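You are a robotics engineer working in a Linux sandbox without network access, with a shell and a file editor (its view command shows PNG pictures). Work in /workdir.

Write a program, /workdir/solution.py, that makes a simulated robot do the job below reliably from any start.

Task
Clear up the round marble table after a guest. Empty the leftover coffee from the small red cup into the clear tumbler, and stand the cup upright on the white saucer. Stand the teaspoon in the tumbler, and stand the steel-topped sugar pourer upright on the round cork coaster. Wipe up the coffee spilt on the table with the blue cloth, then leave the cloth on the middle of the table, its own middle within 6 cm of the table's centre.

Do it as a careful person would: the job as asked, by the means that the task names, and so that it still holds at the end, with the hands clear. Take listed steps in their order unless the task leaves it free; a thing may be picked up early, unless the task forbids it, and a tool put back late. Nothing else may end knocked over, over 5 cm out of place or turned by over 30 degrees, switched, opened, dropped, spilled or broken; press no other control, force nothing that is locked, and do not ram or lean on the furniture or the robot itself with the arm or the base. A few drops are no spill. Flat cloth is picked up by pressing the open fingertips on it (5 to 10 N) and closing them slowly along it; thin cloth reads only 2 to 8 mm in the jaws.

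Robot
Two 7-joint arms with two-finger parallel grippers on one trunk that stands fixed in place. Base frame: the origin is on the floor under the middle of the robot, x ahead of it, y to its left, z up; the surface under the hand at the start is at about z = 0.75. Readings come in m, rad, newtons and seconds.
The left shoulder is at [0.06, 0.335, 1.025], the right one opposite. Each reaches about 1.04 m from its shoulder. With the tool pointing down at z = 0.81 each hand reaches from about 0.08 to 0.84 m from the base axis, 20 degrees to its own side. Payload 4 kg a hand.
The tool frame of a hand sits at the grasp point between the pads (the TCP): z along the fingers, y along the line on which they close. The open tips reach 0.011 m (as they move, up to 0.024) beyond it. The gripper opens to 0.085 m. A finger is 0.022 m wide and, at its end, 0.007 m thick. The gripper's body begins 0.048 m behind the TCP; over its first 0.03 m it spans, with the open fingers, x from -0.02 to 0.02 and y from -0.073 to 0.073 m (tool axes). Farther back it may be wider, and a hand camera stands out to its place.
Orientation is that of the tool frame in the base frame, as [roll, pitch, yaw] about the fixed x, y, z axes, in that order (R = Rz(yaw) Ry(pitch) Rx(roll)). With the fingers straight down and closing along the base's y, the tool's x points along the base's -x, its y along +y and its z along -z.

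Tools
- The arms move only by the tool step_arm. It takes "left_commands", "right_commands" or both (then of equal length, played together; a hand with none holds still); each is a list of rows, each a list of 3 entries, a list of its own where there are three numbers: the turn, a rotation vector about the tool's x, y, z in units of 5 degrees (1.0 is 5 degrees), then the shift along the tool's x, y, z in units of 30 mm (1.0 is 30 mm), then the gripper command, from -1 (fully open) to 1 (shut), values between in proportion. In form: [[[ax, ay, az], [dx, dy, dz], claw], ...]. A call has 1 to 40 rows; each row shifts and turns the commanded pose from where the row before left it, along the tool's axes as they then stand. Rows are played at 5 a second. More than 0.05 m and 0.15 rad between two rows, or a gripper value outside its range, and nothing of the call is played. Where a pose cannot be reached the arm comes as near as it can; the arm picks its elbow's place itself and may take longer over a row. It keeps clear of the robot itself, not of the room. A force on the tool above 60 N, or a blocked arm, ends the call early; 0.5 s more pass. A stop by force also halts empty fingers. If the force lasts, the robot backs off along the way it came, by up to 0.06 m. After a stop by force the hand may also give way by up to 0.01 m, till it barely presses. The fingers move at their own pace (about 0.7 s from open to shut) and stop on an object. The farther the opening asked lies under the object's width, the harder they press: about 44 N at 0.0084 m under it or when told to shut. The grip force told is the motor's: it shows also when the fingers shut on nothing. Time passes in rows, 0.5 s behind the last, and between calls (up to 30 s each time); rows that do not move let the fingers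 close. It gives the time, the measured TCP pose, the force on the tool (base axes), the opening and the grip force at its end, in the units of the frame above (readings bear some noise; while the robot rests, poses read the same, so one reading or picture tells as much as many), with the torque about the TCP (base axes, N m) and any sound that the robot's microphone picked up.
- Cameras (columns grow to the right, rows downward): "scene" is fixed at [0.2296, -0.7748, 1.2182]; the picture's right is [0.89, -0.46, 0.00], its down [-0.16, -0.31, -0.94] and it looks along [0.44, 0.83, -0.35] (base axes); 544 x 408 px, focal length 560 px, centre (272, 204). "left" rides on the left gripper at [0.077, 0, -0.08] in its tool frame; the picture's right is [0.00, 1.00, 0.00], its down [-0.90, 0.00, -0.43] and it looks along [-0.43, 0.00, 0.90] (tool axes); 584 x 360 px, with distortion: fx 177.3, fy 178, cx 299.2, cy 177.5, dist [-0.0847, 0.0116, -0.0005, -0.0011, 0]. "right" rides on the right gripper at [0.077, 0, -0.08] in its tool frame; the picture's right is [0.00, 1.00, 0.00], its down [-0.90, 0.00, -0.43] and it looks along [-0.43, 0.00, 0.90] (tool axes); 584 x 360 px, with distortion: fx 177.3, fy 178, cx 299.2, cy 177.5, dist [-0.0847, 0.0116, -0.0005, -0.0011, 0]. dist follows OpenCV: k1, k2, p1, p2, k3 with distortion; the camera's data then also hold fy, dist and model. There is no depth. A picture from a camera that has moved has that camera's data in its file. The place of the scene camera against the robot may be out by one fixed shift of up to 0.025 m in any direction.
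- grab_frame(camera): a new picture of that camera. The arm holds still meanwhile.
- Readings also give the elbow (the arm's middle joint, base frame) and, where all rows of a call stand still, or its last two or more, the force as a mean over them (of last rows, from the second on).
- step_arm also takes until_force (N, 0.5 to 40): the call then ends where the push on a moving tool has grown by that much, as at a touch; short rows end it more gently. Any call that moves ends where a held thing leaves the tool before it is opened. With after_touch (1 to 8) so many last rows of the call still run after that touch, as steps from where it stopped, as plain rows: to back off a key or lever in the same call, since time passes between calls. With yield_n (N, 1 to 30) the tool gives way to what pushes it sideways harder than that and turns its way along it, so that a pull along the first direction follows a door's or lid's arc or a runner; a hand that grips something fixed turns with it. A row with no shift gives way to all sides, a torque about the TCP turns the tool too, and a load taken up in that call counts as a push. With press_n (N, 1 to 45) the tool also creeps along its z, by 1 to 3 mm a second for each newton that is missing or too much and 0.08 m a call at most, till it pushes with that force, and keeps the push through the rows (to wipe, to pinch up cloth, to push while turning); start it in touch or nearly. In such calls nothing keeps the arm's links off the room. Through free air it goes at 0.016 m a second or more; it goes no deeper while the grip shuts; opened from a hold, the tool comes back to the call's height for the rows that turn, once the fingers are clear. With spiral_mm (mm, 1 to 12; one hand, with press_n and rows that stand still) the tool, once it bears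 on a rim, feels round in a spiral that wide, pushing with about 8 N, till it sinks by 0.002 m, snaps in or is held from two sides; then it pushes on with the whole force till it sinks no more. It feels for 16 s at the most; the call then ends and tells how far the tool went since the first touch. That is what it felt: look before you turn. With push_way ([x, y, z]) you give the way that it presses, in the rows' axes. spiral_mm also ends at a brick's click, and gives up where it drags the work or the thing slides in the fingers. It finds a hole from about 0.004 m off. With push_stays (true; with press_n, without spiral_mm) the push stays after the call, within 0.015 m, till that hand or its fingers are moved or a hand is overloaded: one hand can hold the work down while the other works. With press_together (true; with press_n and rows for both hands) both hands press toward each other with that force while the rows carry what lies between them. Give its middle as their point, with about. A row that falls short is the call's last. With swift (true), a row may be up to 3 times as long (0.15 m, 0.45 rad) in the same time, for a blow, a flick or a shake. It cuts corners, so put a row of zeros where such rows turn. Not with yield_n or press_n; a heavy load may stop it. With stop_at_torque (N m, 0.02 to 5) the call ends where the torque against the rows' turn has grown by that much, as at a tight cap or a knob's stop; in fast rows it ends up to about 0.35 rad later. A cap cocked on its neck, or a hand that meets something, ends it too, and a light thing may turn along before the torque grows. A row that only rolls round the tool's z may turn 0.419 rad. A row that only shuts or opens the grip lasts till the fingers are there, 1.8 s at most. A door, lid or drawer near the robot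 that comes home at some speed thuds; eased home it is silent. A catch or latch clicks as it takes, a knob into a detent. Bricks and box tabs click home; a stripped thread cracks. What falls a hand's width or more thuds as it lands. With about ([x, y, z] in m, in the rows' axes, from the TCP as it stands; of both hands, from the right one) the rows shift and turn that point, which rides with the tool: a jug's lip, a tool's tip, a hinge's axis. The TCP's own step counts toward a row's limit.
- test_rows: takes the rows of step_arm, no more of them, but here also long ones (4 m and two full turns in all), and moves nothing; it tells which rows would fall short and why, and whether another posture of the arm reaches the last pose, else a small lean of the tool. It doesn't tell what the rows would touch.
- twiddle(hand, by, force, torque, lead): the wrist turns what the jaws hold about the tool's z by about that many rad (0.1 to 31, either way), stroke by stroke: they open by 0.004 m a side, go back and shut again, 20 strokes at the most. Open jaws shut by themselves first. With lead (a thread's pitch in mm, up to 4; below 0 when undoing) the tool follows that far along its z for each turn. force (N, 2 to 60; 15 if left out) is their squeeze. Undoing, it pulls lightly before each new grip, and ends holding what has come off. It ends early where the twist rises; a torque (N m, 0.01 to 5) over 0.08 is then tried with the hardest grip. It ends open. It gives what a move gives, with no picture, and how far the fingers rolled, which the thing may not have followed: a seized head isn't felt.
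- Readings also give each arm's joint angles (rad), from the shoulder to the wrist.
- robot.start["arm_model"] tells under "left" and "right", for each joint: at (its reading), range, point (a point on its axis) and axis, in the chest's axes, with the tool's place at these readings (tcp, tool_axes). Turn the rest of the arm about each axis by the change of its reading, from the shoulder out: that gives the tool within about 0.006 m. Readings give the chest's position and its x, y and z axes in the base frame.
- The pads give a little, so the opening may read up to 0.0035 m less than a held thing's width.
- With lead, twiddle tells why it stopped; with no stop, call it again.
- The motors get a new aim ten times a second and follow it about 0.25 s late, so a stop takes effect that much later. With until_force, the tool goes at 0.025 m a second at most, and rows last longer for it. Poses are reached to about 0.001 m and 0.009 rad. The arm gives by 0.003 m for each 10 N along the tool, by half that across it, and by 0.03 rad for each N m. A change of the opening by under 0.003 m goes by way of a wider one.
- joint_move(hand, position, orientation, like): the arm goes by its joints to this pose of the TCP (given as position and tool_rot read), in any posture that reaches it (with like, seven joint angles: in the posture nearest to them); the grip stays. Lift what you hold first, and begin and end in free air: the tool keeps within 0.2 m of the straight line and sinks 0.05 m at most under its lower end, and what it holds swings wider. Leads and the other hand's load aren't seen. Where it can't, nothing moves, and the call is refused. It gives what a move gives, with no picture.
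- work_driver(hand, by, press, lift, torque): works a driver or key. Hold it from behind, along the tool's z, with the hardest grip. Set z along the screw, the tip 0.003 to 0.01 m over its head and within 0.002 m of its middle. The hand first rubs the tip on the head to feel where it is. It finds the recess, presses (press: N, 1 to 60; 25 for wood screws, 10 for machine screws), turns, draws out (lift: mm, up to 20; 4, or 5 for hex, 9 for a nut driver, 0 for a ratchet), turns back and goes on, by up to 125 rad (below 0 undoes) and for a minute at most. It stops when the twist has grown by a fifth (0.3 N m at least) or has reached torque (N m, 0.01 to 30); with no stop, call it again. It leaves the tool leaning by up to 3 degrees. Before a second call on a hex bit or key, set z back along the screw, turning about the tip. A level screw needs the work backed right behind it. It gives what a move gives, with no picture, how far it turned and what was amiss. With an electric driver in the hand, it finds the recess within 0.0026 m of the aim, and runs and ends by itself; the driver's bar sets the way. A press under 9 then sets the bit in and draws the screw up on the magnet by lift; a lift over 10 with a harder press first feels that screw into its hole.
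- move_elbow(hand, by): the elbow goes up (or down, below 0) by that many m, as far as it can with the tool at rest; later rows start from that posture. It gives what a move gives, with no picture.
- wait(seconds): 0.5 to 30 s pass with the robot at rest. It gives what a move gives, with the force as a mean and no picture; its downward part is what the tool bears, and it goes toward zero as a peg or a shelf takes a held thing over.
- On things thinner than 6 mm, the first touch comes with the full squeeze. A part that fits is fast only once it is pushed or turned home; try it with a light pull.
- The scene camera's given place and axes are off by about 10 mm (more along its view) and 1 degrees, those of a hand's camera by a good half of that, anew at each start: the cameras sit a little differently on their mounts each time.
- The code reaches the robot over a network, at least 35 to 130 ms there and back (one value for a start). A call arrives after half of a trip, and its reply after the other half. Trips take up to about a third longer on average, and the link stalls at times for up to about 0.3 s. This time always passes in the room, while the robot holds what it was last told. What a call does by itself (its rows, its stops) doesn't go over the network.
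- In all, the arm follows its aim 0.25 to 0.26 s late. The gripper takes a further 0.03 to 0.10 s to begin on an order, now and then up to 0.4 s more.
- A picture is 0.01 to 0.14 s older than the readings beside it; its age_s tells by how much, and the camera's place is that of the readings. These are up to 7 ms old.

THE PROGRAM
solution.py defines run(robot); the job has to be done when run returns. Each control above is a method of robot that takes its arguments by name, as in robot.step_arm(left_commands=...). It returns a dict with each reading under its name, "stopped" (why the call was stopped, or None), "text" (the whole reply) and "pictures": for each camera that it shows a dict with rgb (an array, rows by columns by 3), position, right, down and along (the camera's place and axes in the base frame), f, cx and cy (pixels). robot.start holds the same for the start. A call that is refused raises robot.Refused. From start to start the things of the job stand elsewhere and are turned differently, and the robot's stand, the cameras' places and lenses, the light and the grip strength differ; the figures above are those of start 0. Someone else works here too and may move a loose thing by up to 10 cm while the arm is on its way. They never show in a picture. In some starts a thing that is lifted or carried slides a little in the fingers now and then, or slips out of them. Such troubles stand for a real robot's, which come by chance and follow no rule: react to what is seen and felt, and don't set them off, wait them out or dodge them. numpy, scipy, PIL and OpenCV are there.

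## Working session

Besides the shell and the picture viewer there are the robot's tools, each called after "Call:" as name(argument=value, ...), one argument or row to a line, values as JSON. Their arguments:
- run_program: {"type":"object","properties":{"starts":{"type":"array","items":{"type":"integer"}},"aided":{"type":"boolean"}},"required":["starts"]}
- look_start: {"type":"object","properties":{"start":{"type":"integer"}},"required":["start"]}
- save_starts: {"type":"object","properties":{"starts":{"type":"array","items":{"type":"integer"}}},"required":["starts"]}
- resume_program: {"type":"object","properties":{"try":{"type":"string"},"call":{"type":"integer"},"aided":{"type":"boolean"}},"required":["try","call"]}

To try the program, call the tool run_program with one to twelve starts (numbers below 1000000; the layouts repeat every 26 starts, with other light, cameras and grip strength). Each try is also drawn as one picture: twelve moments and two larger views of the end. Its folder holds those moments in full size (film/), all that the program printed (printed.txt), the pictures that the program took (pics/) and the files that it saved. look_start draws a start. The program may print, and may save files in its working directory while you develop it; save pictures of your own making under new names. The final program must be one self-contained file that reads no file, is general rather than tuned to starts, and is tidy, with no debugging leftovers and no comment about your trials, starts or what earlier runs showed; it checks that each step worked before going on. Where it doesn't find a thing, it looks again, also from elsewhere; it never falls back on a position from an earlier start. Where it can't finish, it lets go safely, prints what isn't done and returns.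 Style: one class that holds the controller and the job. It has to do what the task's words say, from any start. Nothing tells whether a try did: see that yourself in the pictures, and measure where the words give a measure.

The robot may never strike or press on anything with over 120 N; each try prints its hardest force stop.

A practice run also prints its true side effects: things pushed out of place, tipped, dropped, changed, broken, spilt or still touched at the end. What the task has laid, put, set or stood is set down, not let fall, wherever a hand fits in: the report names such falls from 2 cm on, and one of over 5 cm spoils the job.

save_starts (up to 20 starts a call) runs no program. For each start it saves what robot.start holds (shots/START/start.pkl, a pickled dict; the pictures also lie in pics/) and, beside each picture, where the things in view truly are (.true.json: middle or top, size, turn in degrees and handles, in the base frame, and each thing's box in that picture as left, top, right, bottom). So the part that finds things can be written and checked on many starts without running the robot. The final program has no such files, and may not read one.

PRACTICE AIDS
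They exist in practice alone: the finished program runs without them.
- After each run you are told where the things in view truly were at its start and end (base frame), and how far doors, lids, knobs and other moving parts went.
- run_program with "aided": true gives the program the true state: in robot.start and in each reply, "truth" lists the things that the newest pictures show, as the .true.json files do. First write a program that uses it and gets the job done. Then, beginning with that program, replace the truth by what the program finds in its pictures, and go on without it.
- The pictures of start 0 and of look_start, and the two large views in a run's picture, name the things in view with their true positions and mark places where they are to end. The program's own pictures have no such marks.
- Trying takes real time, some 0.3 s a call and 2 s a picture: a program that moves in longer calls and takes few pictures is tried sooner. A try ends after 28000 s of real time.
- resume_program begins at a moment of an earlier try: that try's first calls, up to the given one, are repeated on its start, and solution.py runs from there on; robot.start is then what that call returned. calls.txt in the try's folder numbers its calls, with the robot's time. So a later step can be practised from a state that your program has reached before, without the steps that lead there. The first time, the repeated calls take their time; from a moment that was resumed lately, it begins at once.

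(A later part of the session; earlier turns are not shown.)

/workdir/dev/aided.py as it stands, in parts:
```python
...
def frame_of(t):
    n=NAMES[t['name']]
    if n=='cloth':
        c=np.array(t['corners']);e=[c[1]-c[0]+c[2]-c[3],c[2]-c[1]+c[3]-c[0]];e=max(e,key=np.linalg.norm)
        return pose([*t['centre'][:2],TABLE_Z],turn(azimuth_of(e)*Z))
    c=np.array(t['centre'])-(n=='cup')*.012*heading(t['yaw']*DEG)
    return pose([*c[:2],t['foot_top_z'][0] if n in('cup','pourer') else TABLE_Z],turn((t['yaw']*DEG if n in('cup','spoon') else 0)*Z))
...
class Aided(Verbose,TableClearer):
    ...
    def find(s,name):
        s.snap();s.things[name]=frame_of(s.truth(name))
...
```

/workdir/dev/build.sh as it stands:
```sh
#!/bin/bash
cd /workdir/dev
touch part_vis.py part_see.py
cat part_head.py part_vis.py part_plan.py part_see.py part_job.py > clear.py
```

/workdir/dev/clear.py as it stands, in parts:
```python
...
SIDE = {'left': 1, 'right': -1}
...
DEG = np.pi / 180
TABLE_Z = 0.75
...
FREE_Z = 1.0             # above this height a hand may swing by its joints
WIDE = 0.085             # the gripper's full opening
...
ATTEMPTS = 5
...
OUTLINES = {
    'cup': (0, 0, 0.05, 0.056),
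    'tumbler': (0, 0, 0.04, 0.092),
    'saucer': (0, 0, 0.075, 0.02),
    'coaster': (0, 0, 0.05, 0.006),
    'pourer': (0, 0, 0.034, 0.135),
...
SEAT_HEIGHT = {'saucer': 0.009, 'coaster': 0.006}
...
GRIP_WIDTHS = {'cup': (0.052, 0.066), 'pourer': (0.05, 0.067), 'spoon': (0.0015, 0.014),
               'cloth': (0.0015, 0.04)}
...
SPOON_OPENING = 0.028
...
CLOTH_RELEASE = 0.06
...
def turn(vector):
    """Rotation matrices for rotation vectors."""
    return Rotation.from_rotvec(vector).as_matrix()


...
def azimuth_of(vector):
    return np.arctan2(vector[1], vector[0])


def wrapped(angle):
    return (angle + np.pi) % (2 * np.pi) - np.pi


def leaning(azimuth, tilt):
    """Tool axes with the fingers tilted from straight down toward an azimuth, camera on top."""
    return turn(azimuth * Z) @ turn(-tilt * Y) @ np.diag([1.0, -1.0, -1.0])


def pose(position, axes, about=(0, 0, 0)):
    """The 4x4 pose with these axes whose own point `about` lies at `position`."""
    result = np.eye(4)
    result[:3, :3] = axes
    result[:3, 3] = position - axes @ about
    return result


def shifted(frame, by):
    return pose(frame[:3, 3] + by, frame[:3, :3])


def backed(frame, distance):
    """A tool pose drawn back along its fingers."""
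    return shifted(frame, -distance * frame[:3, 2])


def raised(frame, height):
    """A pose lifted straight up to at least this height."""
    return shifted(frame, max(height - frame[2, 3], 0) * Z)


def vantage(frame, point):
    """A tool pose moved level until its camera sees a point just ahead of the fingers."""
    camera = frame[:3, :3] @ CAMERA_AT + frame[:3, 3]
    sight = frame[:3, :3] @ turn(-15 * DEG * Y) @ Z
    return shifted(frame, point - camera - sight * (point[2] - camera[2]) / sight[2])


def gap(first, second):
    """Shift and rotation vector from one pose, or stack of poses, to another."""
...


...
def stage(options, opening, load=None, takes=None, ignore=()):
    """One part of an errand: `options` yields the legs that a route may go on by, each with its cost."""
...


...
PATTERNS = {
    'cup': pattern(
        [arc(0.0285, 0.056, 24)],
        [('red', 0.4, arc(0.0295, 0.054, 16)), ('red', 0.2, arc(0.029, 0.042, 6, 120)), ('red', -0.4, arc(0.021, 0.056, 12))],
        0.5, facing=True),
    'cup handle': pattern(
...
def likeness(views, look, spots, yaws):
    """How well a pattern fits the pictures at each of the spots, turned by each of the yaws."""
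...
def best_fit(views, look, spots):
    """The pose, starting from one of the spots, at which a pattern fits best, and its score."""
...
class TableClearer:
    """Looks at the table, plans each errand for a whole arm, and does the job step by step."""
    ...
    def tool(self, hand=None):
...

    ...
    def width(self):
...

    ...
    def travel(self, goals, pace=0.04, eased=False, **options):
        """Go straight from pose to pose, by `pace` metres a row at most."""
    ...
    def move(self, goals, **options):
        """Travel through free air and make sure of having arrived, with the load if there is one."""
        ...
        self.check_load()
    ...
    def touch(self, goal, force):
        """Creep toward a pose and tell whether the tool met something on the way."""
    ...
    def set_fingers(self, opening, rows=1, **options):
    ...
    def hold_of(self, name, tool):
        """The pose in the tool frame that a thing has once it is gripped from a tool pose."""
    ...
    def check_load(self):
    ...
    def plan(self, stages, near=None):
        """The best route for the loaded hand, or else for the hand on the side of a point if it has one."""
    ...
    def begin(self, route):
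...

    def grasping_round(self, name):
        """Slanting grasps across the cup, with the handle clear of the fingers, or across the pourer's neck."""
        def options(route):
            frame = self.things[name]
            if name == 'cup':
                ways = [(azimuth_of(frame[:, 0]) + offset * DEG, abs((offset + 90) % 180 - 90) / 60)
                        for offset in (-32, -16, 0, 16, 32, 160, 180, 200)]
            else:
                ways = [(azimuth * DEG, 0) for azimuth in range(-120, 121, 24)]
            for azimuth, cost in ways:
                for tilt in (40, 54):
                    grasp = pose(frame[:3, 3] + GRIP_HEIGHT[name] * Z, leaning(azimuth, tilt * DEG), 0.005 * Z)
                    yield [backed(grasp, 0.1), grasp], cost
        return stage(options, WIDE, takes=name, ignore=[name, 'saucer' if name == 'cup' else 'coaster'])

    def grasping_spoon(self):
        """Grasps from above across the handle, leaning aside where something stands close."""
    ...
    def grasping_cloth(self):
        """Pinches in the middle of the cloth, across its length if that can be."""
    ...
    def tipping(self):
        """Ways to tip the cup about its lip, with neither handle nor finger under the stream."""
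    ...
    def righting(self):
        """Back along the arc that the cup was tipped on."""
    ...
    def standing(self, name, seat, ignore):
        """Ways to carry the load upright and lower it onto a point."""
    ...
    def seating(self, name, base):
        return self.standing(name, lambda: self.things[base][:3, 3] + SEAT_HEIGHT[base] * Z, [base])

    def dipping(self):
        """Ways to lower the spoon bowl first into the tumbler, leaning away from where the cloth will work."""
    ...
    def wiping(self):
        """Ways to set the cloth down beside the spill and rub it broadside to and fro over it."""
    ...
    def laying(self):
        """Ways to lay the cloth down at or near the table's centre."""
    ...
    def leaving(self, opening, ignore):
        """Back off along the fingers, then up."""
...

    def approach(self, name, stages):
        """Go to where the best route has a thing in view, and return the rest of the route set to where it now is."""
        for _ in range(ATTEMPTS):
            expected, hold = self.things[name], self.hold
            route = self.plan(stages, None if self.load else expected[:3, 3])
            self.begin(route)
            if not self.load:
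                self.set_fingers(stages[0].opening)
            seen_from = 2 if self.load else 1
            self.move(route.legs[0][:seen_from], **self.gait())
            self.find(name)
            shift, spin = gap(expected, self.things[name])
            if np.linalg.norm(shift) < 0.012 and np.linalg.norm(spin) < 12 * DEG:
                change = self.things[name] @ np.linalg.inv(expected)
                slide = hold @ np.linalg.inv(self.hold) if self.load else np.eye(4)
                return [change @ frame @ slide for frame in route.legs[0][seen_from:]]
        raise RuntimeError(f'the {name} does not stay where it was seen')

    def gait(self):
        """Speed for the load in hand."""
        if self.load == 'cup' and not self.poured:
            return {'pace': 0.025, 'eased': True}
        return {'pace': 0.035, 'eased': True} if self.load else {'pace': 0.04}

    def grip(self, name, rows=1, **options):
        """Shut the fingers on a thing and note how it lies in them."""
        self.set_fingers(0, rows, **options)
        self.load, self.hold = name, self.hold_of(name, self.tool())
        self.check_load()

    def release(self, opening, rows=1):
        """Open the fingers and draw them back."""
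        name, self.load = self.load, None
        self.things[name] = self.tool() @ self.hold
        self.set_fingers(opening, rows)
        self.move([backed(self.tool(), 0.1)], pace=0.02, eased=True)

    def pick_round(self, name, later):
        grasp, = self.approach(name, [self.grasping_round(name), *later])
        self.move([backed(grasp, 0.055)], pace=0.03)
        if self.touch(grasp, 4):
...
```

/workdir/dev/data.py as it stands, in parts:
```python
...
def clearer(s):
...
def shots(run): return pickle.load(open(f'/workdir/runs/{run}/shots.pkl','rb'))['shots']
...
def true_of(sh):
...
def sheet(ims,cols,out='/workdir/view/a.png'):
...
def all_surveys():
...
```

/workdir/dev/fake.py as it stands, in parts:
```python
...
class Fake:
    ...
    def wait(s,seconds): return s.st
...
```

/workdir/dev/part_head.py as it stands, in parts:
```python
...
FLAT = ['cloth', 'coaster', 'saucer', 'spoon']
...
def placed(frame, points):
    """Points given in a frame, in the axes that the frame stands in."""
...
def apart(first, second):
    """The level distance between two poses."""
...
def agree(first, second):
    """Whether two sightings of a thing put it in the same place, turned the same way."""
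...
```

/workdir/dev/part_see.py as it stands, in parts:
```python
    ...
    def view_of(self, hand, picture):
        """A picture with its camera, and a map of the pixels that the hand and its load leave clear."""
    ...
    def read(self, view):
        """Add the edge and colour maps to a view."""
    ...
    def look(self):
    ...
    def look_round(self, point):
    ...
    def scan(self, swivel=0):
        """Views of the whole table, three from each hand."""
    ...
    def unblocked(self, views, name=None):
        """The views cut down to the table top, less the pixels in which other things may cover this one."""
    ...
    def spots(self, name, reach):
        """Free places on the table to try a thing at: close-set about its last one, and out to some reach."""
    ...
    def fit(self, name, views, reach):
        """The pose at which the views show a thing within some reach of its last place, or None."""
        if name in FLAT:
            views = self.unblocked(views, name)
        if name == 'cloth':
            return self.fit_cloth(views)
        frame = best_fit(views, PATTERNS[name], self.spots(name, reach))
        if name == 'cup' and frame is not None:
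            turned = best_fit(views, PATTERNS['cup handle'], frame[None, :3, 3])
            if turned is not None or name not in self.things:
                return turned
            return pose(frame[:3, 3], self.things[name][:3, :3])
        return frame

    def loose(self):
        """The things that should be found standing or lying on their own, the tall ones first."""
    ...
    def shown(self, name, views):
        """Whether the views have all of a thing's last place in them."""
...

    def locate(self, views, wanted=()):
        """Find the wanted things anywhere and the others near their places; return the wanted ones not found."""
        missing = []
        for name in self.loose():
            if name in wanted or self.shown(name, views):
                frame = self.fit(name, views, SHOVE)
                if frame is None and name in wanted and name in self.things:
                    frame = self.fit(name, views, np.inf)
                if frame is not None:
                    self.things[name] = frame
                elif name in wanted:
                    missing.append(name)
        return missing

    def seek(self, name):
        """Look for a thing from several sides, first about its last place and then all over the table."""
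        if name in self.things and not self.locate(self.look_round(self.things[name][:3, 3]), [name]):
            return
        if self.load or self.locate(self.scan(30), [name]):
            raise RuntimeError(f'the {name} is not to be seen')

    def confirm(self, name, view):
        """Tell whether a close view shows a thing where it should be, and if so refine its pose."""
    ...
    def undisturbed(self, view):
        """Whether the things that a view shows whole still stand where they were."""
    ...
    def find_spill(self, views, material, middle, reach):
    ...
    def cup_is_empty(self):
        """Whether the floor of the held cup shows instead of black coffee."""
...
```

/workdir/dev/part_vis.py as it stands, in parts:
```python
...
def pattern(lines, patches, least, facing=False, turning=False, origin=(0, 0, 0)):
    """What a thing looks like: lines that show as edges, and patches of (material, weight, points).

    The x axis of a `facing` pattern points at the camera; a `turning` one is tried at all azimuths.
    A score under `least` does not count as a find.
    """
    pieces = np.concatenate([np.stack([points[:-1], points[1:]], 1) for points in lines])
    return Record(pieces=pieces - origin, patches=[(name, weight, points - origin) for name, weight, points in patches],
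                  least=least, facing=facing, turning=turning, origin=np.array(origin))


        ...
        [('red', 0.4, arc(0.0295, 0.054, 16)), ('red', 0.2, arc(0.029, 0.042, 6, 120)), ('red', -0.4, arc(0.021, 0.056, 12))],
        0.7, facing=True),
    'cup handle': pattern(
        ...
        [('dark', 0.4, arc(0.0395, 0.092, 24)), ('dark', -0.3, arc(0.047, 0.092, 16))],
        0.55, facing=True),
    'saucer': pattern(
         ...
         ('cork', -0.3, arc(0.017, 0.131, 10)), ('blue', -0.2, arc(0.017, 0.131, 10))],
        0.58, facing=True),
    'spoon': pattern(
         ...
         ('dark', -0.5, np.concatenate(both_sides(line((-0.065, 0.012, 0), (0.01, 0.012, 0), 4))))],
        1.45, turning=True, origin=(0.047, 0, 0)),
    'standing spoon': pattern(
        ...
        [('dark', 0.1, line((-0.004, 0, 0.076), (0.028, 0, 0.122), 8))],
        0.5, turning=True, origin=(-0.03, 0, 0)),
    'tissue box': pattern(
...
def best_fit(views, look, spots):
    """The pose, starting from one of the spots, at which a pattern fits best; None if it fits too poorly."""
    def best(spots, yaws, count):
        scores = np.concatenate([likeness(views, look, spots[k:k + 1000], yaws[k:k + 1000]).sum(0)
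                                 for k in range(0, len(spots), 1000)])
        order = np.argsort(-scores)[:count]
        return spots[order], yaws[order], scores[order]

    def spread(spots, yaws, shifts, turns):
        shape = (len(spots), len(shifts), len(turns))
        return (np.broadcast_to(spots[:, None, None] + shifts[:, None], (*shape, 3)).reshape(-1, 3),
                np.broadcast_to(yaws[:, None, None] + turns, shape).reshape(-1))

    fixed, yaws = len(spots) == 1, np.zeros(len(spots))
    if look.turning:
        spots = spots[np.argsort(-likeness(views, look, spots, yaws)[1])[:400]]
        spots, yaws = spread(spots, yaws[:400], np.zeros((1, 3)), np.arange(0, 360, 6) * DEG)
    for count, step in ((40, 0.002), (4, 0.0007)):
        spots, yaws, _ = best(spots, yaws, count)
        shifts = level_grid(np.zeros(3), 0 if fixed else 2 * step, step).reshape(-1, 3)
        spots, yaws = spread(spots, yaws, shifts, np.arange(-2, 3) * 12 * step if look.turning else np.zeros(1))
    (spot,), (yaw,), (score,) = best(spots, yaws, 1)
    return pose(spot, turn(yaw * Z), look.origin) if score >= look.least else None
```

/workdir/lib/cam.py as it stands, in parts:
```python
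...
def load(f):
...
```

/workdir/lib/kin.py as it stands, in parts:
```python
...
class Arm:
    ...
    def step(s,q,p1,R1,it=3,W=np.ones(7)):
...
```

```bash
cd /workdir; export OMP_NUM_THREADS=1; python - <<'E'
p='dev/part_job.py';s=open(p).read()
def rep(a,b,n=1):
    global s
    assert s.count(a)>=1,a
    s=s.replace(a,b)
rep('''    def grasping_round(self, name):''','''    def viewing(self, point, azimuth):
        """Poses high over the table that have a point in view, facing about one way; a load is kept upright."""
        def options(route):
            for swivel in np.arange(-120, 121, 20) * DEG:
                if self.load:
                    axes = turn((azimuth + swivel - azimuth_of(route.pose[:, 0])) * Z) @ route.pose[:3, :3]
                else:
                    axes = leaning(azimuth + swivel, 20 * DEG)
                goal = vantage(pose((FREE_Z + 0.02) * Z, axes), point)
                yield [raised(route.pose, FREE_Z), goal] if self.load else [goal], 3 * abs(swivel)
        return stage(options, self.openings[self.hand], load=self.load)

    def grasping_round(self, name):''')
rep("SEAT_HEIGHT[base] * Z, [base])","SEAT_HEIGHT * Z, [base])")
s=s[:s.index("    def approach(")]
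s+='''    def approach(self, name, stages):
        """Go to where the best route has a thing in view, and return the rest of the route set to where it now is."""
        settled = False
        for _ in range(ATTEMPTS):
            expected = self.things[name]
            route = self.plan(stages, 'left' if expected[1, 3] > self.centre[1] else 'right')
            self.begin(route)
            if not self.load:
                self.set_fingers(stages[0].opening)
            seen_from = 2 if self.load else 1
            self.move(route.legs[0][:seen_from], **self.gait())
            view = self.look()
            if (self.confirm(name, view) and self.undisturbed(view)) or settled:
                change = self.things[name] @ np.linalg.inv(expected)
                return [change @ frame for frame in route.legs[0][seen_from:]]
            self.seek(name)
            settled = agree(self.things[name], expected)
        raise RuntimeError(f'the {name} does not stay where it was seen')

    def gait(self):
        """Speed for the load in hand."""
        if self.load == 'cup' and not self.poured:
            return {'pace': 0.025, 'eased': True}
        return {'pace': 0.035, 'eased': True} if self.load else {'pace': 0.04}

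    def grip(self, name, rows=1, **options):
        """Shut the fingers on a thing and note how it lies in them."""
        opening = self.openings[self.hand]
        self.set_fingers(0, rows, **options)
        if not GRIP_WIDTHS[name][0] < self.width() < GRIP_WIDTHS[name][1]:
            self.set_fingers(opening)
            raise RuntimeError(f'the fingers missed the {name}')
        self.load, self.hold = name, self.hold_of(name, self.tool())

    def release(self, opening, height, rows=1):
        """Note that the load rests at some height over the table, open the fingers and draw them back."""
        frame = self.tool() @ self.hold
        self.things[self.load] = pose(np.array([*frame[:2, 3], TABLE_Z + height]), turn(azimuth_of(frame[:, 0]) * Z))
        self.load = None
        self.set_fingers(opening, rows)
        self.move([backed(self.tool(), 0.1)], pace=0.02, eased=True)

    def pick_round(self, name, later):
        grasp, = self.approach(name, [self.grasping_round(name), *later])
        self.move([backed(grasp, 0.055)], pace=0.03)
        if self.touch(grasp, 4):
            raise RuntimeError(f'a finger met the {name} early')
        self.grip(name)

    def lower(self, above, down):
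        """Bring the load down until it touches, and tell whether it did."""
        self.move([above, shifted(down, 0.025 * Z)], **self.gait())
        return self.touch(shifted(down, -0.02 * Z), 3)

    def stand_on(self, name, base):
        """Stand the load on the saucer or the coaster and see where it is then."""
        if not self.lower(*self.approach(base, [self.seating(name, base), self.leaving(WIDE, [name, base])])):
            raise RuntimeError(f'the {name} met nothing under it')
        self.release(WIDE, SEAT_HEIGHT)
        if not self.confirm(name, self.look()):
            self.seek(name)

    def pour(self, later):
        """Tip the cup over the tumbler, let it run out, right it again and look into it."""
        arc = self.approach('tumbler', [self.tipping(), self.righting(), *later])
        self.move(arc[:1], **self.gait())
        if not self.travel(arc[1:3], pace=0.014) and not self.travel(arc[3:], pace=0.008):
            self.state = self.robot.wait(seconds=1.5)
        reached = np.argmin([np.linalg.norm(gap(self.tool(), frame)[1]) for frame in arc])
        self.move(arc[:max(reached, 1)][::-1], pace=0.024)
        self.poured = self.cup_is_empty()

    def clear_cup(self):
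        later = [self.seating('cup', 'saucer'), self.leaving(WIDE, ['cup', 'saucer'])]
        if not self.load:
            self.pick_round('cup', later if self.poured else [self.tipping(), self.righting(), *later])
        if not self.poured:
            self.pour(later)
        if not self.poured:
            raise RuntimeError('there is still coffee in the cup')
        self.stand_on('cup', 'saucer')

    def pick_spoon(self, later):
        above, grasp = self.approach('spoon', [self.grasping_spoon(), *later])
        self.move([above, backed(grasp, 0.012)], pace=0.03)
        if not self.touch(shifted(backed(grasp, -0.003), -0.008 * Z), 3):
            raise RuntimeError('the fingers did not reach the table')
        if abs(grasp[2, 1]) > 0.05:
            # Leaning fingers rise from the table as they near each other.
            self.set_fingers(0.014)
            self.touch(shifted(self.tool(), -0.007 * Z), 3)
        self.travel([shifted(self.tool(), 0.0003 * Z)])
        self.grip('spoon')
        self.move([backed(self.tool(), 0.09)], pace=0.02, eased=True)

    def clear_spoon(self):
        later = [self.dipping(), self.leaving(SPOON_OPENING, ['spoon', 'tumbler'])]
        if not self.load:
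            self.pick_spoon(later)
        self.lower(*self.approach('tumbler', later))
        self.release(SPOON_OPENING, 0)
        if not self.spoon_stands([self.look()]):
            self.seek('spoon')

    def clear_pourer(self):
        if not self.load:
            self.pick_round('pourer', [self.seating('pourer', 'coaster'), self.leaving(WIDE, ['pourer', 'coaster'])])
        self.stand_on('pourer', 'coaster')

    def pick_cloth(self, later):
        above, grasp = self.approach('cloth', [self.grasping_cloth(), *later])
        self.move([above, shifted(grasp, 0.025 * Z)])
        if not self.touch(shifted(grasp, -0.015 * Z), 4):
            raise RuntimeError('the fingers did not reach the cloth')
        self.set_fingers(WIDE, 3, press_n=7)
        self.grip('cloth', 12, press_n=7)

    def wipe(self):
        lift, above, *strokes = self.plan([self.wiping(), self.laying()]).legs[0]
        self.move([lift])
        if not self.lower(above, strokes[0]):
            raise RuntimeError('the cloth did not reach the table')
        sunk = self.tool()[2, 3] - strokes[0][2, 3]
        self.travel([shifted(stroke, sunk * Z) for stroke in strokes[1:]], pace=0.012, press_n=6)
        self.check_load()

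    def clear_spill(self):
        """Pinch up the cloth, wipe what coffee there is, lay the cloth in the middle and look over the table."""
        wet = len(self.spill) > 0
        if not self.load:
            self.pick_cloth([self.wiping(), self.laying()] if wet else [self.laying()])
        if wet:
            self.wipe()
        lift, above, down = self.plan([self.laying()]).legs[0]
        self.move([lift])
        self.lower(above, down)
        self.release(CLOTH_RELEASE, 0, 5)
        views = self.scan()
        if self.locate(views, ['cloth']):
            self.seek('cloth')
        if wet:
            self.find_spill(views, 'stain', self.spill.mean(0), 0.12)

    # ---------------------------------------------------------------- the job

    def seated(self, name, base):
        return self.load != name and apart(self.things[name], self.things[base]) < 0.016

    def tidy(self):
        """Whether the spill is gone and the cloth lies in the middle."""
        off_centre = np.linalg.norm(self.things['cloth'][:3, 3] - self.centre)
        return self.load != 'cloth' and not len(self.spill) and off_centre < 0.05

    def get_clear(self):
        """Raise the working hand from whatever it was at, and open it unless it holds something."""
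        if not self.load and self.tool()[2, 3] < 0.9:
            self.travel([backed(self.tool(), 0.07)], pace=0.02)
        self.travel([raised(self.tool(), FREE_Z)], pace=0.02)
        if not self.load:
            self.set_fingers(WIDE)

    def put_back(self):
        """Set the load down where it was taken from."""
        foot = self.things[self.load][:3, 3]
        lift, _, above, down = self.plan([self.standing(self.load, lambda: foot, FLAT)]).legs[0]
        self.move([lift], **self.gait())
        self.lower(above, down)
        self.release(min(self.width() + 0.03, WIDE), foot[2] - TABLE_Z)

    def safely(self, step, *arguments):
        """Do a step and tell whether it went through; after trouble the hand is drawn clear."""
        try:
            step(*arguments)
            return True
        except (RuntimeError, self.robot.Refused) as trouble:
            print(f'Trouble: {trouble}.')
            self.get_clear()
            return False

    def work(self, errand, doubtful):
        """Do an errand, after looking for the things it needs that are missing or in doubt."""
        for name in errand.things:
            if name in self.loose() and (doubtful or name not in self.things):
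                self.seek(name)
                doubtful = False
        if not self.done(errand):
            errand.do()

    def done(self, errand):
        return all(name in self.things for name in errand.things if name in self.loose()) and errand.holds()

    def run(self):
        errands = [
            Record(words='empty the cup and stand it on the saucer', things=['cup', 'tumbler', 'saucer'],
                   do=self.clear_cup, holds=lambda: self.poured and self.seated('cup', 'saucer')),
            Record(words='stand the teaspoon in the tumbler', things=['spoon', 'tumbler'],
                   do=self.clear_spoon, holds=lambda: 'standing spoon' in self.things),
            Record(words='stand the sugar pourer on the coaster', things=['pourer', 'coaster'],
                   do=self.clear_pourer, holds=lambda: self.seated('pourer', 'coaster')),
            Record(words='wipe up the spill and leave the cloth in the middle', things=['cloth'],
                   do=self.clear_spill, holds=self.tidy)]
        if self.safely(self.survey):
            # The last errand ends with a look over the whole table, so a second round mends what that shows.
            for errand in errands + errands:
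                went_well = True
                while errand.tries < ATTEMPTS and not self.done(errand):
                    errand.tries += 1
                    went_well = self.safely(self.work, errand, not went_well)
                if self.load:
                    self.safely(self.put_back)
        for hand in SIDE:
            self.safely(self.rest, hand)
        undone = [errand.words for errand in errands if not self.done(errand)]
        print('Not done: ' + '; '.join(undone) + '.' if undone else 'The table is cleared.')


def run(robot):
    TableClearer(robot).run()
'''
rep("""        if self.safely(self.survey):
""","""        tries = {errand.words: 0 for errand in errands}
        if self.safely(self.survey):
""")
rep("errand.tries <","tries[errand.words] <");rep("errand.tries +=","tries[errand.words] +=")
open(p,'w').write(s)
p='dev/part_see.py';s=open(p).read()
rep('''    def locate(self, views, wanted=()):
        """Find the wanted things anywhere and the others near their places; return the wanted ones not found."""
''','''    def spoon_stands(self, views):
        """Look for the spoon's handle rising out of the tumbler, and note it if it is there."""
        frame = best_fit(views, PATTERNS['standing spoon'], self.things['tumbler'][None, :3, 3])
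        if frame is not None:
            self.things['standing spoon'] = frame
            self.things.pop('spoon', None)
        return frame is not None

    def locate(self, views, wanted):
        """Find the wanted things anywhere and the others near their places; return the wanted ones not found."""
''')
rep('''        if name in self.things and not self.locate(self.look_round(self.things[name][:3, 3]), [name]):
            return
        if self.load or self.locate(self.scan(30), [name]):
            raise RuntimeError(f'the {name} is not to be seen')
''','''        def shows(views):
            return not self.locate(views, [name]) or (name == 'spoon' and 'tumbler' in self.things and self.spoon_stands(views))

        if name in self.things and shows(self.look_round(self.things[name][:3, 3])):
            return
        if not shows(self.look_round(self.centre) if self.load else self.scan(30)):
            self.things.pop(name, None)
            raise RuntimeError(f'the {name} is not to be seen')
''')
open(p,'w').write(s)
E
bash dev/build.sh
cat > /tmp/t6.py <<'E'
# survey pipeline on saved views, and scores with subsets
import sys,time;sys.path.insert(0,'/workdir/dev')
from data import *
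import clear
from clear import *
from aided import frame_of
last={}
def scored(views,look,spots):
    keep=look.least;look.least=-9;f=orig(views,look,spots);look.least=keep
    sc=likeness(views,look,placed(f,look.origin)[None],np.array([azimuth_of(f[:,0])])).sum()
    last[next(k for k,v in PATTERNS.items() if v is look)]=sc
    return f if sc>=keep else None
orig=clear.best_fit;clear.best_fit=scored
part=int(sys.argv[1])
for s,j,W,T in all_surveys():
    if s%2!=part: continue
    A=[W[k] for k in (0,1,2,3,4,6,7,8)];t=time.process_time()
    F={n:frame_of(t) for n,t in T.items() if n!='table'};F['tissue box']=pose(np.array(T['table']['top'])+[.247,0,0],np.eye(3))
    miss=j.locate(A,j.loose());j.find_spill(A,'amber',j.centre,.4)
    print(s,'miss',miss,' '.join('%s %.0f %.2f'%(n[:3],apart(j.things[n],F[n])*1e3,last.get(n,0)) for n in j.things),'clothyaw %.0f'%(wrapped(2*(azimuth_of(j.things['cloth'][:,0])-azimuth_of(F['cloth'][:,0])))/2/DEG),'spill',(j.spill.mean(0)-j.centre)[:2].round(3),np.ptp(j.spill,axis=0)[:2].round(3),'%.0fs'%(time.process_time()-t))
    out=[]
    for V in (W[2:5],W[6:9]):
        j.spoon_stands(V);j.things.pop('standing spoon',None);j.things['spoon']=F['spoon'];o='stand %.2f'%last['standing spoon']
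        for n in ('spoon','cup','tumbler','pourer','saucer','coaster'):
            sp=j.spots(n,9);P=placed(F[n],PATTERNS[n].origin);U=j.unblocked(V,n) if n in FLAT else V
            scored(U,PATTERNS[n],sp[np.linalg.norm(sp-P,axis=1)<.02]);a=last[n]
            if n=='spoon':
                j.things['x']=F['spoon'];OUTLINES['x']=OUTLINES['spoon'];U=j.unblocked(V,n);del j.things['x']
            scored(U,PATTERNS[n],sp[np.linalg.norm(sp-P,axis=1)>.035]);o+=' %s%s %.2f/%.2f'%(n[:3],'*' if j.shown(n,V) else '',a,last[n])
        print('    ',o)
E
time python /tmp/t6.py 0 > /tmp/o1 & python /tmp/t6.py 1 > /tmp/o2; wait; cat /tmp/o1 /tmp/o2
```

```text
2 miss [] tis 3 2.01 tum 1 1.07 cup 2 1.00 pou 2 0.94 clo 5 0.00 coa 1 1.72 sau 3 1.04 spo 1 2.09 clothyaw -2 spill [-0.284 -0.041] [0.075 0.093] 17s
     stand -0.16 spo* 2.13/1.28 cup* 1.04/0.51 tum* 1.09/0.56 pou 0.74/0.61 sau* 1.03/0.47 coa* 1.73/0.70
     stand 0.31 spo* 2.01/1.29 cup* 1.06/0.60 tum* 1.09/0.59 pou* 0.95/0.66 sau* 1.07/0.49 coa* 1.73/0.63
6 miss [] tis 4 1.94 tum 2 1.05 cup 3 0.99 pou 3 0.92 clo 5 0.00 coa 2 1.73 sau 2 0.92 spo 3 1.87 clothyaw -2 spill [-0.284 -0.04 ] [0.078 0.093] 17s
     stand 0.09 spo* 1.93/1.33 cup* 1.00/0.51 tum* 1.11/0.61 pou 0.74/0.65 sau* 0.94/0.49 coa* 1.73/0.65
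     stand 0.42 spo* 1.80/1.24 cup* 1.12/0.57 tum* 1.05/0.51 pou* 0.98/0.64 sau* 0.93/0.52 coa* 1.73/0.56
8 miss [] tis 4 1.99 tum 3 1.08 cup 2 1.14 pou 1 0.93 clo 3 0.00 coa 4 1.70 sau 2 0.95 spo 2 1.91 clothyaw -2 spill [-0.284 -0.04 ] [0.072 0.093] 21s
     stand -0.09 spo* 2.00/1.24 cup* 1.21/0.49 tum* 1.16/0.55 pou* 0.92/0.61 sau* 0.96/0.52 coa* 1.71/0.69
     stand 0.27 spo* 1.69/1.27 cup* 1.16/0.66 tum* 1.06/0.58 pou* 1.02/0.66 sau* 0.88/0.52 coa* 1.73/0.55
10 miss [] tis 3 1.99 tum 1 0.93 cup 3 1.08 pou 2 0.94 clo 5 0.00 coa 1 1.62 sau 3 0.95 spo 2 2.09 clothyaw -2 spill [-0.284 -0.04 ] [0.078 0.099] 17s
     stand 0.34 spo* 2.09/1.39 cup* 1.12/0.50 tum* 1.04/0.65 pou* 0.79/0.61 sau* 0.94/0.58 coa* 1.48/0.67
     stand 0.47 spo* 2.08/1.25 cup* 1.13/0.56 tum* 0.82/0.57 pou* 1.03/0.69 sau* 0.98/0.50 coa* 1.59/0.67
12 miss [] tis 7 2.02 tum 3 1.10 cup 3 1.17 pou 1 0.93 clo 5 0.00 coa 2 1.71 sau 2 0.94 spo 3 1.87 clothyaw -1 spill [-0.285 -0.04 ] [0.075 0.096] 18s
     stand -0.04 spo* 1.64/1.42 cup* 1.18/0.51 tum* 1.13/0.59 pou 0.85/0.60 sau* 0.93/0.56 coa* 1.72/0.63
     stand 0.56 spo* 1.96/1.27 cup 1.10/0.60 tum* 1.10/0.61 pou* 1.01/0.76 sau* 0.97/0.51 coa* 1.71/0.61
1 miss [] tis 1 2.00 tum 1 0.96 cup 3 1.21 pou 1 0.97 clo 6 0.00 coa 0 1.72 sau 6 0.97 spo 1 2.14 clothyaw -2 spill [-0.284 -0.041] [0.072 0.093] 18s
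     stand -0.01 spo* 2.20/1.25 cup* 1.29/0.49 tum* 1.02/0.60 pou* 0.86/0.62 sau* 0.99/0.65 coa* 1.72/0.61
     stand 0.51 spo* 2.15/1.29 cup* 1.10/0.60 tum* 0.89/0.59 pou* 1.03/0.77 sau* 0.99/0.52 coa* 1.73/0.63
3 miss [] tis 7 1.98 tum 3 1.02 cup 5 1.11 pou 2 0.97 clo 3 0.00 coa 4 1.59 sau 0 0.97 spo 3 1.78 clothyaw -2 spill [-0.284 -0.04 ] [0.078 0.093] 24s
     stand 0.20 spo* 1.93/1.38 cup* 1.17/0.51 tum* 1.09/0.57 pou* 0.86/0.58 sau* 0.97/0.51 coa* 1.23/0.65
     stand 0.60 spo* 1.86/1.24 cup* 1.15/0.59 tum* 1.01/0.60 pou* 1.06/0.75 sau* 0.80/0.49 coa* 1.58/0.56
5 miss [] tis 4 1.98 tum 1 1.04 cup 3 1.17 pou 2 0.93 clo 6 0.00 coa 1 1.70 sau 4 0.94 spo 3 2.09 clothyaw -2 spill [-0.284 -0.04 ] [0.078 0.096] 15s
     stand -0.08 spo* 2.10/1.29 cup* 1.24/0.48 tum* 1.15/0.63 pou* 0.83/0.64 sau* 0.96/0.50 coa* 1.71/0.66
     stand 0.10 spo* 2.09/1.28 cup* 1.17/0.68 tum* 1.01/0.58 pou* 0.95/0.76 sau* 0.95/0.49 coa* 1.71/0.55
7 miss [] tis 0 1.99 tum 1 1.04 cup 3 1.01 pou 2 0.92 clo 6 0.00 coa 1 1.72 sau 6 0.93 spo 2 1.70 clothyaw -2 spill [-0.284 -0.04 ] [0.078 0.093] 18s
     stand 0.20 spo* 1.69/1.30 cup* 1.01/0.49 tum* 1.10/0.61 pou 0.75/0.60 sau* 0.92/0.52 coa* 1.72/0.63
     stand 0.55 spo* 1.53/1.29 cup* 1.11/0.59 tum* 1.04/0.58 pou* 0.95/0.72 sau* 0.99/0.52 coa* 1.73/0.59
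9 miss [] tis 4 2.00 tum 2 1.08 cup 2 1.14 pou 1 0.99 clo 4 0.00 coa 2 1.71 sau 1 0.93 spo 2 1.97 clothyaw -1 spill [-0.284 -0.04 ] [0.078 0.093] 19s
     stand -0.02 spo* 1.95/1.29 cup* 1.21/0.49 tum* 1.15/0.60 pou* 0.92/0.64 sau* 0.94/0.49 coa* 0.63/0.68
     stand 0.57 spo* 1.97/1.17 cup* 1.16/0.60 tum* 1.07/0.55 pou* 1.04/0.70 sau* 0.98/0.49 coa* 1.73/0.71
11 miss [] tis 4 2.00 tum 2 1.10 cup 4 1.13 pou 3 0.82 clo 5 0.00 coa 2 1.70 sau 2 0.95 spo 2 1.78 clothyaw -2 spill [-0.284 -0.04 ] [0.078 0.093] 17s
     stand 0.01 spo* 1.76/1.35 cup* 1.15/0.49 tum* 1.13/0.58 pou 0.60/0.65 sau* 0.92/0.52 coa* 1.71/0.65
     stand 0.44 spo* 1.67/1.28 cup* 1.20/0.58 tum* 1.10/0.50 pou* 0.87/0.69 sau* 1.01/0.52 coa* 1.71/0.55
real	2m54.145s
user	2m13.139s
sys	0m36.453s
```

```bash
cd /workdir; export OMP_NUM_THREADS=1; python - <<'E'
def rep(a,b,n=1):
    global s
    assert s.count(a)>=1,a
    s=s.replace(a,b)
p='dev/part_vis.py';s=open(p).read()
rep("""at which a pattern fits best; None if it fits too poorly.""","""at which a pattern fits best, and its score against the least.""")
rep("return pose(spot, turn(yaw * Z), look.origin) if score >= look.least else None","return pose(spot, turn(yaw * Z), look.origin), score / look.least")
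rep("0.7, facing=True","0.8, facing=True");rep("0.55, facing=True","0.72, facing=True");rep("0.58, facing=True","0.78, facing=True")
rep("        0.6),","        0.7),");rep("        0.9),","        0.95),");rep("1.45, turning","1.47, turning");rep("0.5, turning=True, origin=(-0.03","0.65, turning=True, origin=(-0.03")
rep("A score under `least` does not count as a find.","A score under `least` is too little for a find in a new place.")
open(p,'w').write(s)
p='dev/part_see.py';s=open(p).read()
rep('''        frame = best_fit(views, PATTERNS[name], self.spots(name, reach))
        if name == 'cup' and frame is not None:
            turned = best_fit(views, PATTERNS['cup handle'], frame[None, :3, 3])
            if turned is not None or name not in self.things:
                return turned
            return pose(frame[:3, 3], self.things[name][:3, :3])
        return frame
''','''        last = self.things.get(name)
        frame, merit = best_fit(views, PATTERNS[name], self.spots(name, reach))
        if name == 'cup':
            turned, handle_merit = best_fit(views, PATTERNS['cup handle'], frame[None, :3, 3])
            frame = turned if handle_merit > 1 or last is None else pose(frame[:3, 3], last[:3, :3])
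        expected = last is not None and apart(frame, last) < 0.015
        return frame if merit > (0.75 if expected else 1) else None
''')
rep('''    def spoon_stands(self, views):
        """Look for the spoon's handle rising out of the tumbler, and note it if it is there."""
        frame = best_fit(views, PATTERNS['standing spoon'], self.things['tumbler'][None, :3, 3])
        if frame is not None:
            self.things['standing spoon'] = frame
            self.things.pop('spoon', None)
        return frame is not None
''','''    def spoon_stands(self, views):
        """Look for the spoon's handle rising out of the tumbler, and note it if it is there."""
        frame, merit = best_fit(views, PATTERNS['standing spoon'], self.things['tumbler'][None, :3, 3])
        last = self.things.get('spoon')
        expected = last is not None and apart(frame, last) < 0.05 and frame[:, 0] @ last[:, 0] < -0.9
        if merit < (0.6 if expected else 1):
            return False
        self.things['standing spoon'] = frame
        self.things.pop('spoon', None)
        return True
''')
open(p,'w').write(s)
E
bash dev/build.sh; sed -i 's/f,sc=best_fit(\[v\],PATTERNS\[.tumbler.\]\(.*\)$/f,sc=best_fit([v],PATTERNS["tumbler"]\1;sc*=.72/; s/^sheet.*//' /tmp/t5.py; python /tmp/t5.py
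cat > /tmp/t7.py <<'E'
import sys,time;sys.path.insert(0,'/workdir/dev')
from data import *
from clear import *
from aided import frame_of
import cv2
cal=pickle.load(open('/tmp/cal.pkl','rb'));ims=[]
for s in (5,9,0,4):
    j=clearer(s);sh=shots(f'010_start{s}');x=[x for x in sh if 'check_wiped' in x['who'] and x['camera']!='scene'][-1]
    j.centre=x['centre']
    if s in cal: j.mounts=cal[s][1]
    j.state=x['state'];j.load=None;j.things=x['things']
    v=j.read(j.view_of(x['camera'],x['pic']));u=j.unblocked([v])[0]
    ims.append((v.rgb/np.percentile(v.rgb.reshape(-1,3),90,axis=0)*210).clip(0,255).astype(np.uint8))
    ims.append(np.dstack([v.maps['stain']*255,v.maps['amber']*255,u.clear*100]).astype(np.uint8))
    j.find_spill([v],'stain',j.centre+[-.284,-.04,0],.12);print(s,len(j.spill))
    print(j.fit('cloth',[v],0)[:2,3],true_of(x)['cloth']['centre'])
sheet(ims,2)
E
python /tmp/t7.py
```

```text
5 2 black 1.0 green [0. 1. 1.]
5 3 black 0.0 green [16. 23. 36.]
5 7- 0.77  | 8- 0.56  | 9- 0.35  | 11- 0.91  | 12- 0.55  | 14+ 1.25 0 | 21+ 0.75 -56 | 22+ 0.81 -91
9 2 black 1.0 green [0. 1. 2.]
9 3 black 0.07 green [ 7. 11. 14.]
9 0- 1.12  | 1- 0.66  | 7- 1.22  | 9- 1.00  | 14+ 1.57 1 | 16+ 0.70 127 | 22+ 0.75 -5
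0 2 black 1.0 green [1. 1. 2.]
0 3 black 0.0 green [16. 23. 28.]
0 0- 1.11  | 6- 1.23  | 11+ 1.53 1 | 18+ 0.83 -4
4 2 black 0.53 green [ 1.  2. 82.]
4 3 black 0.05 green [13. 24. 87.]
4 0- 0.58  | 10+ 1.41 0 | 12+ 0.52 -7 | 13+ 0.53 -109 | 16+ 1.19 -10 | 18+ 0.61 4
5 0
[0.647 0.05 ] [0.65, 0.049, 0.774]
9 0
[0.705 0.052] [0.699, 0.05, 0.77]
0 119
[0.603 0.051] [0.599, 0.046, 0.772]
4 0
[0.615 0.057] [0.616, 0.052, 0.772]
```

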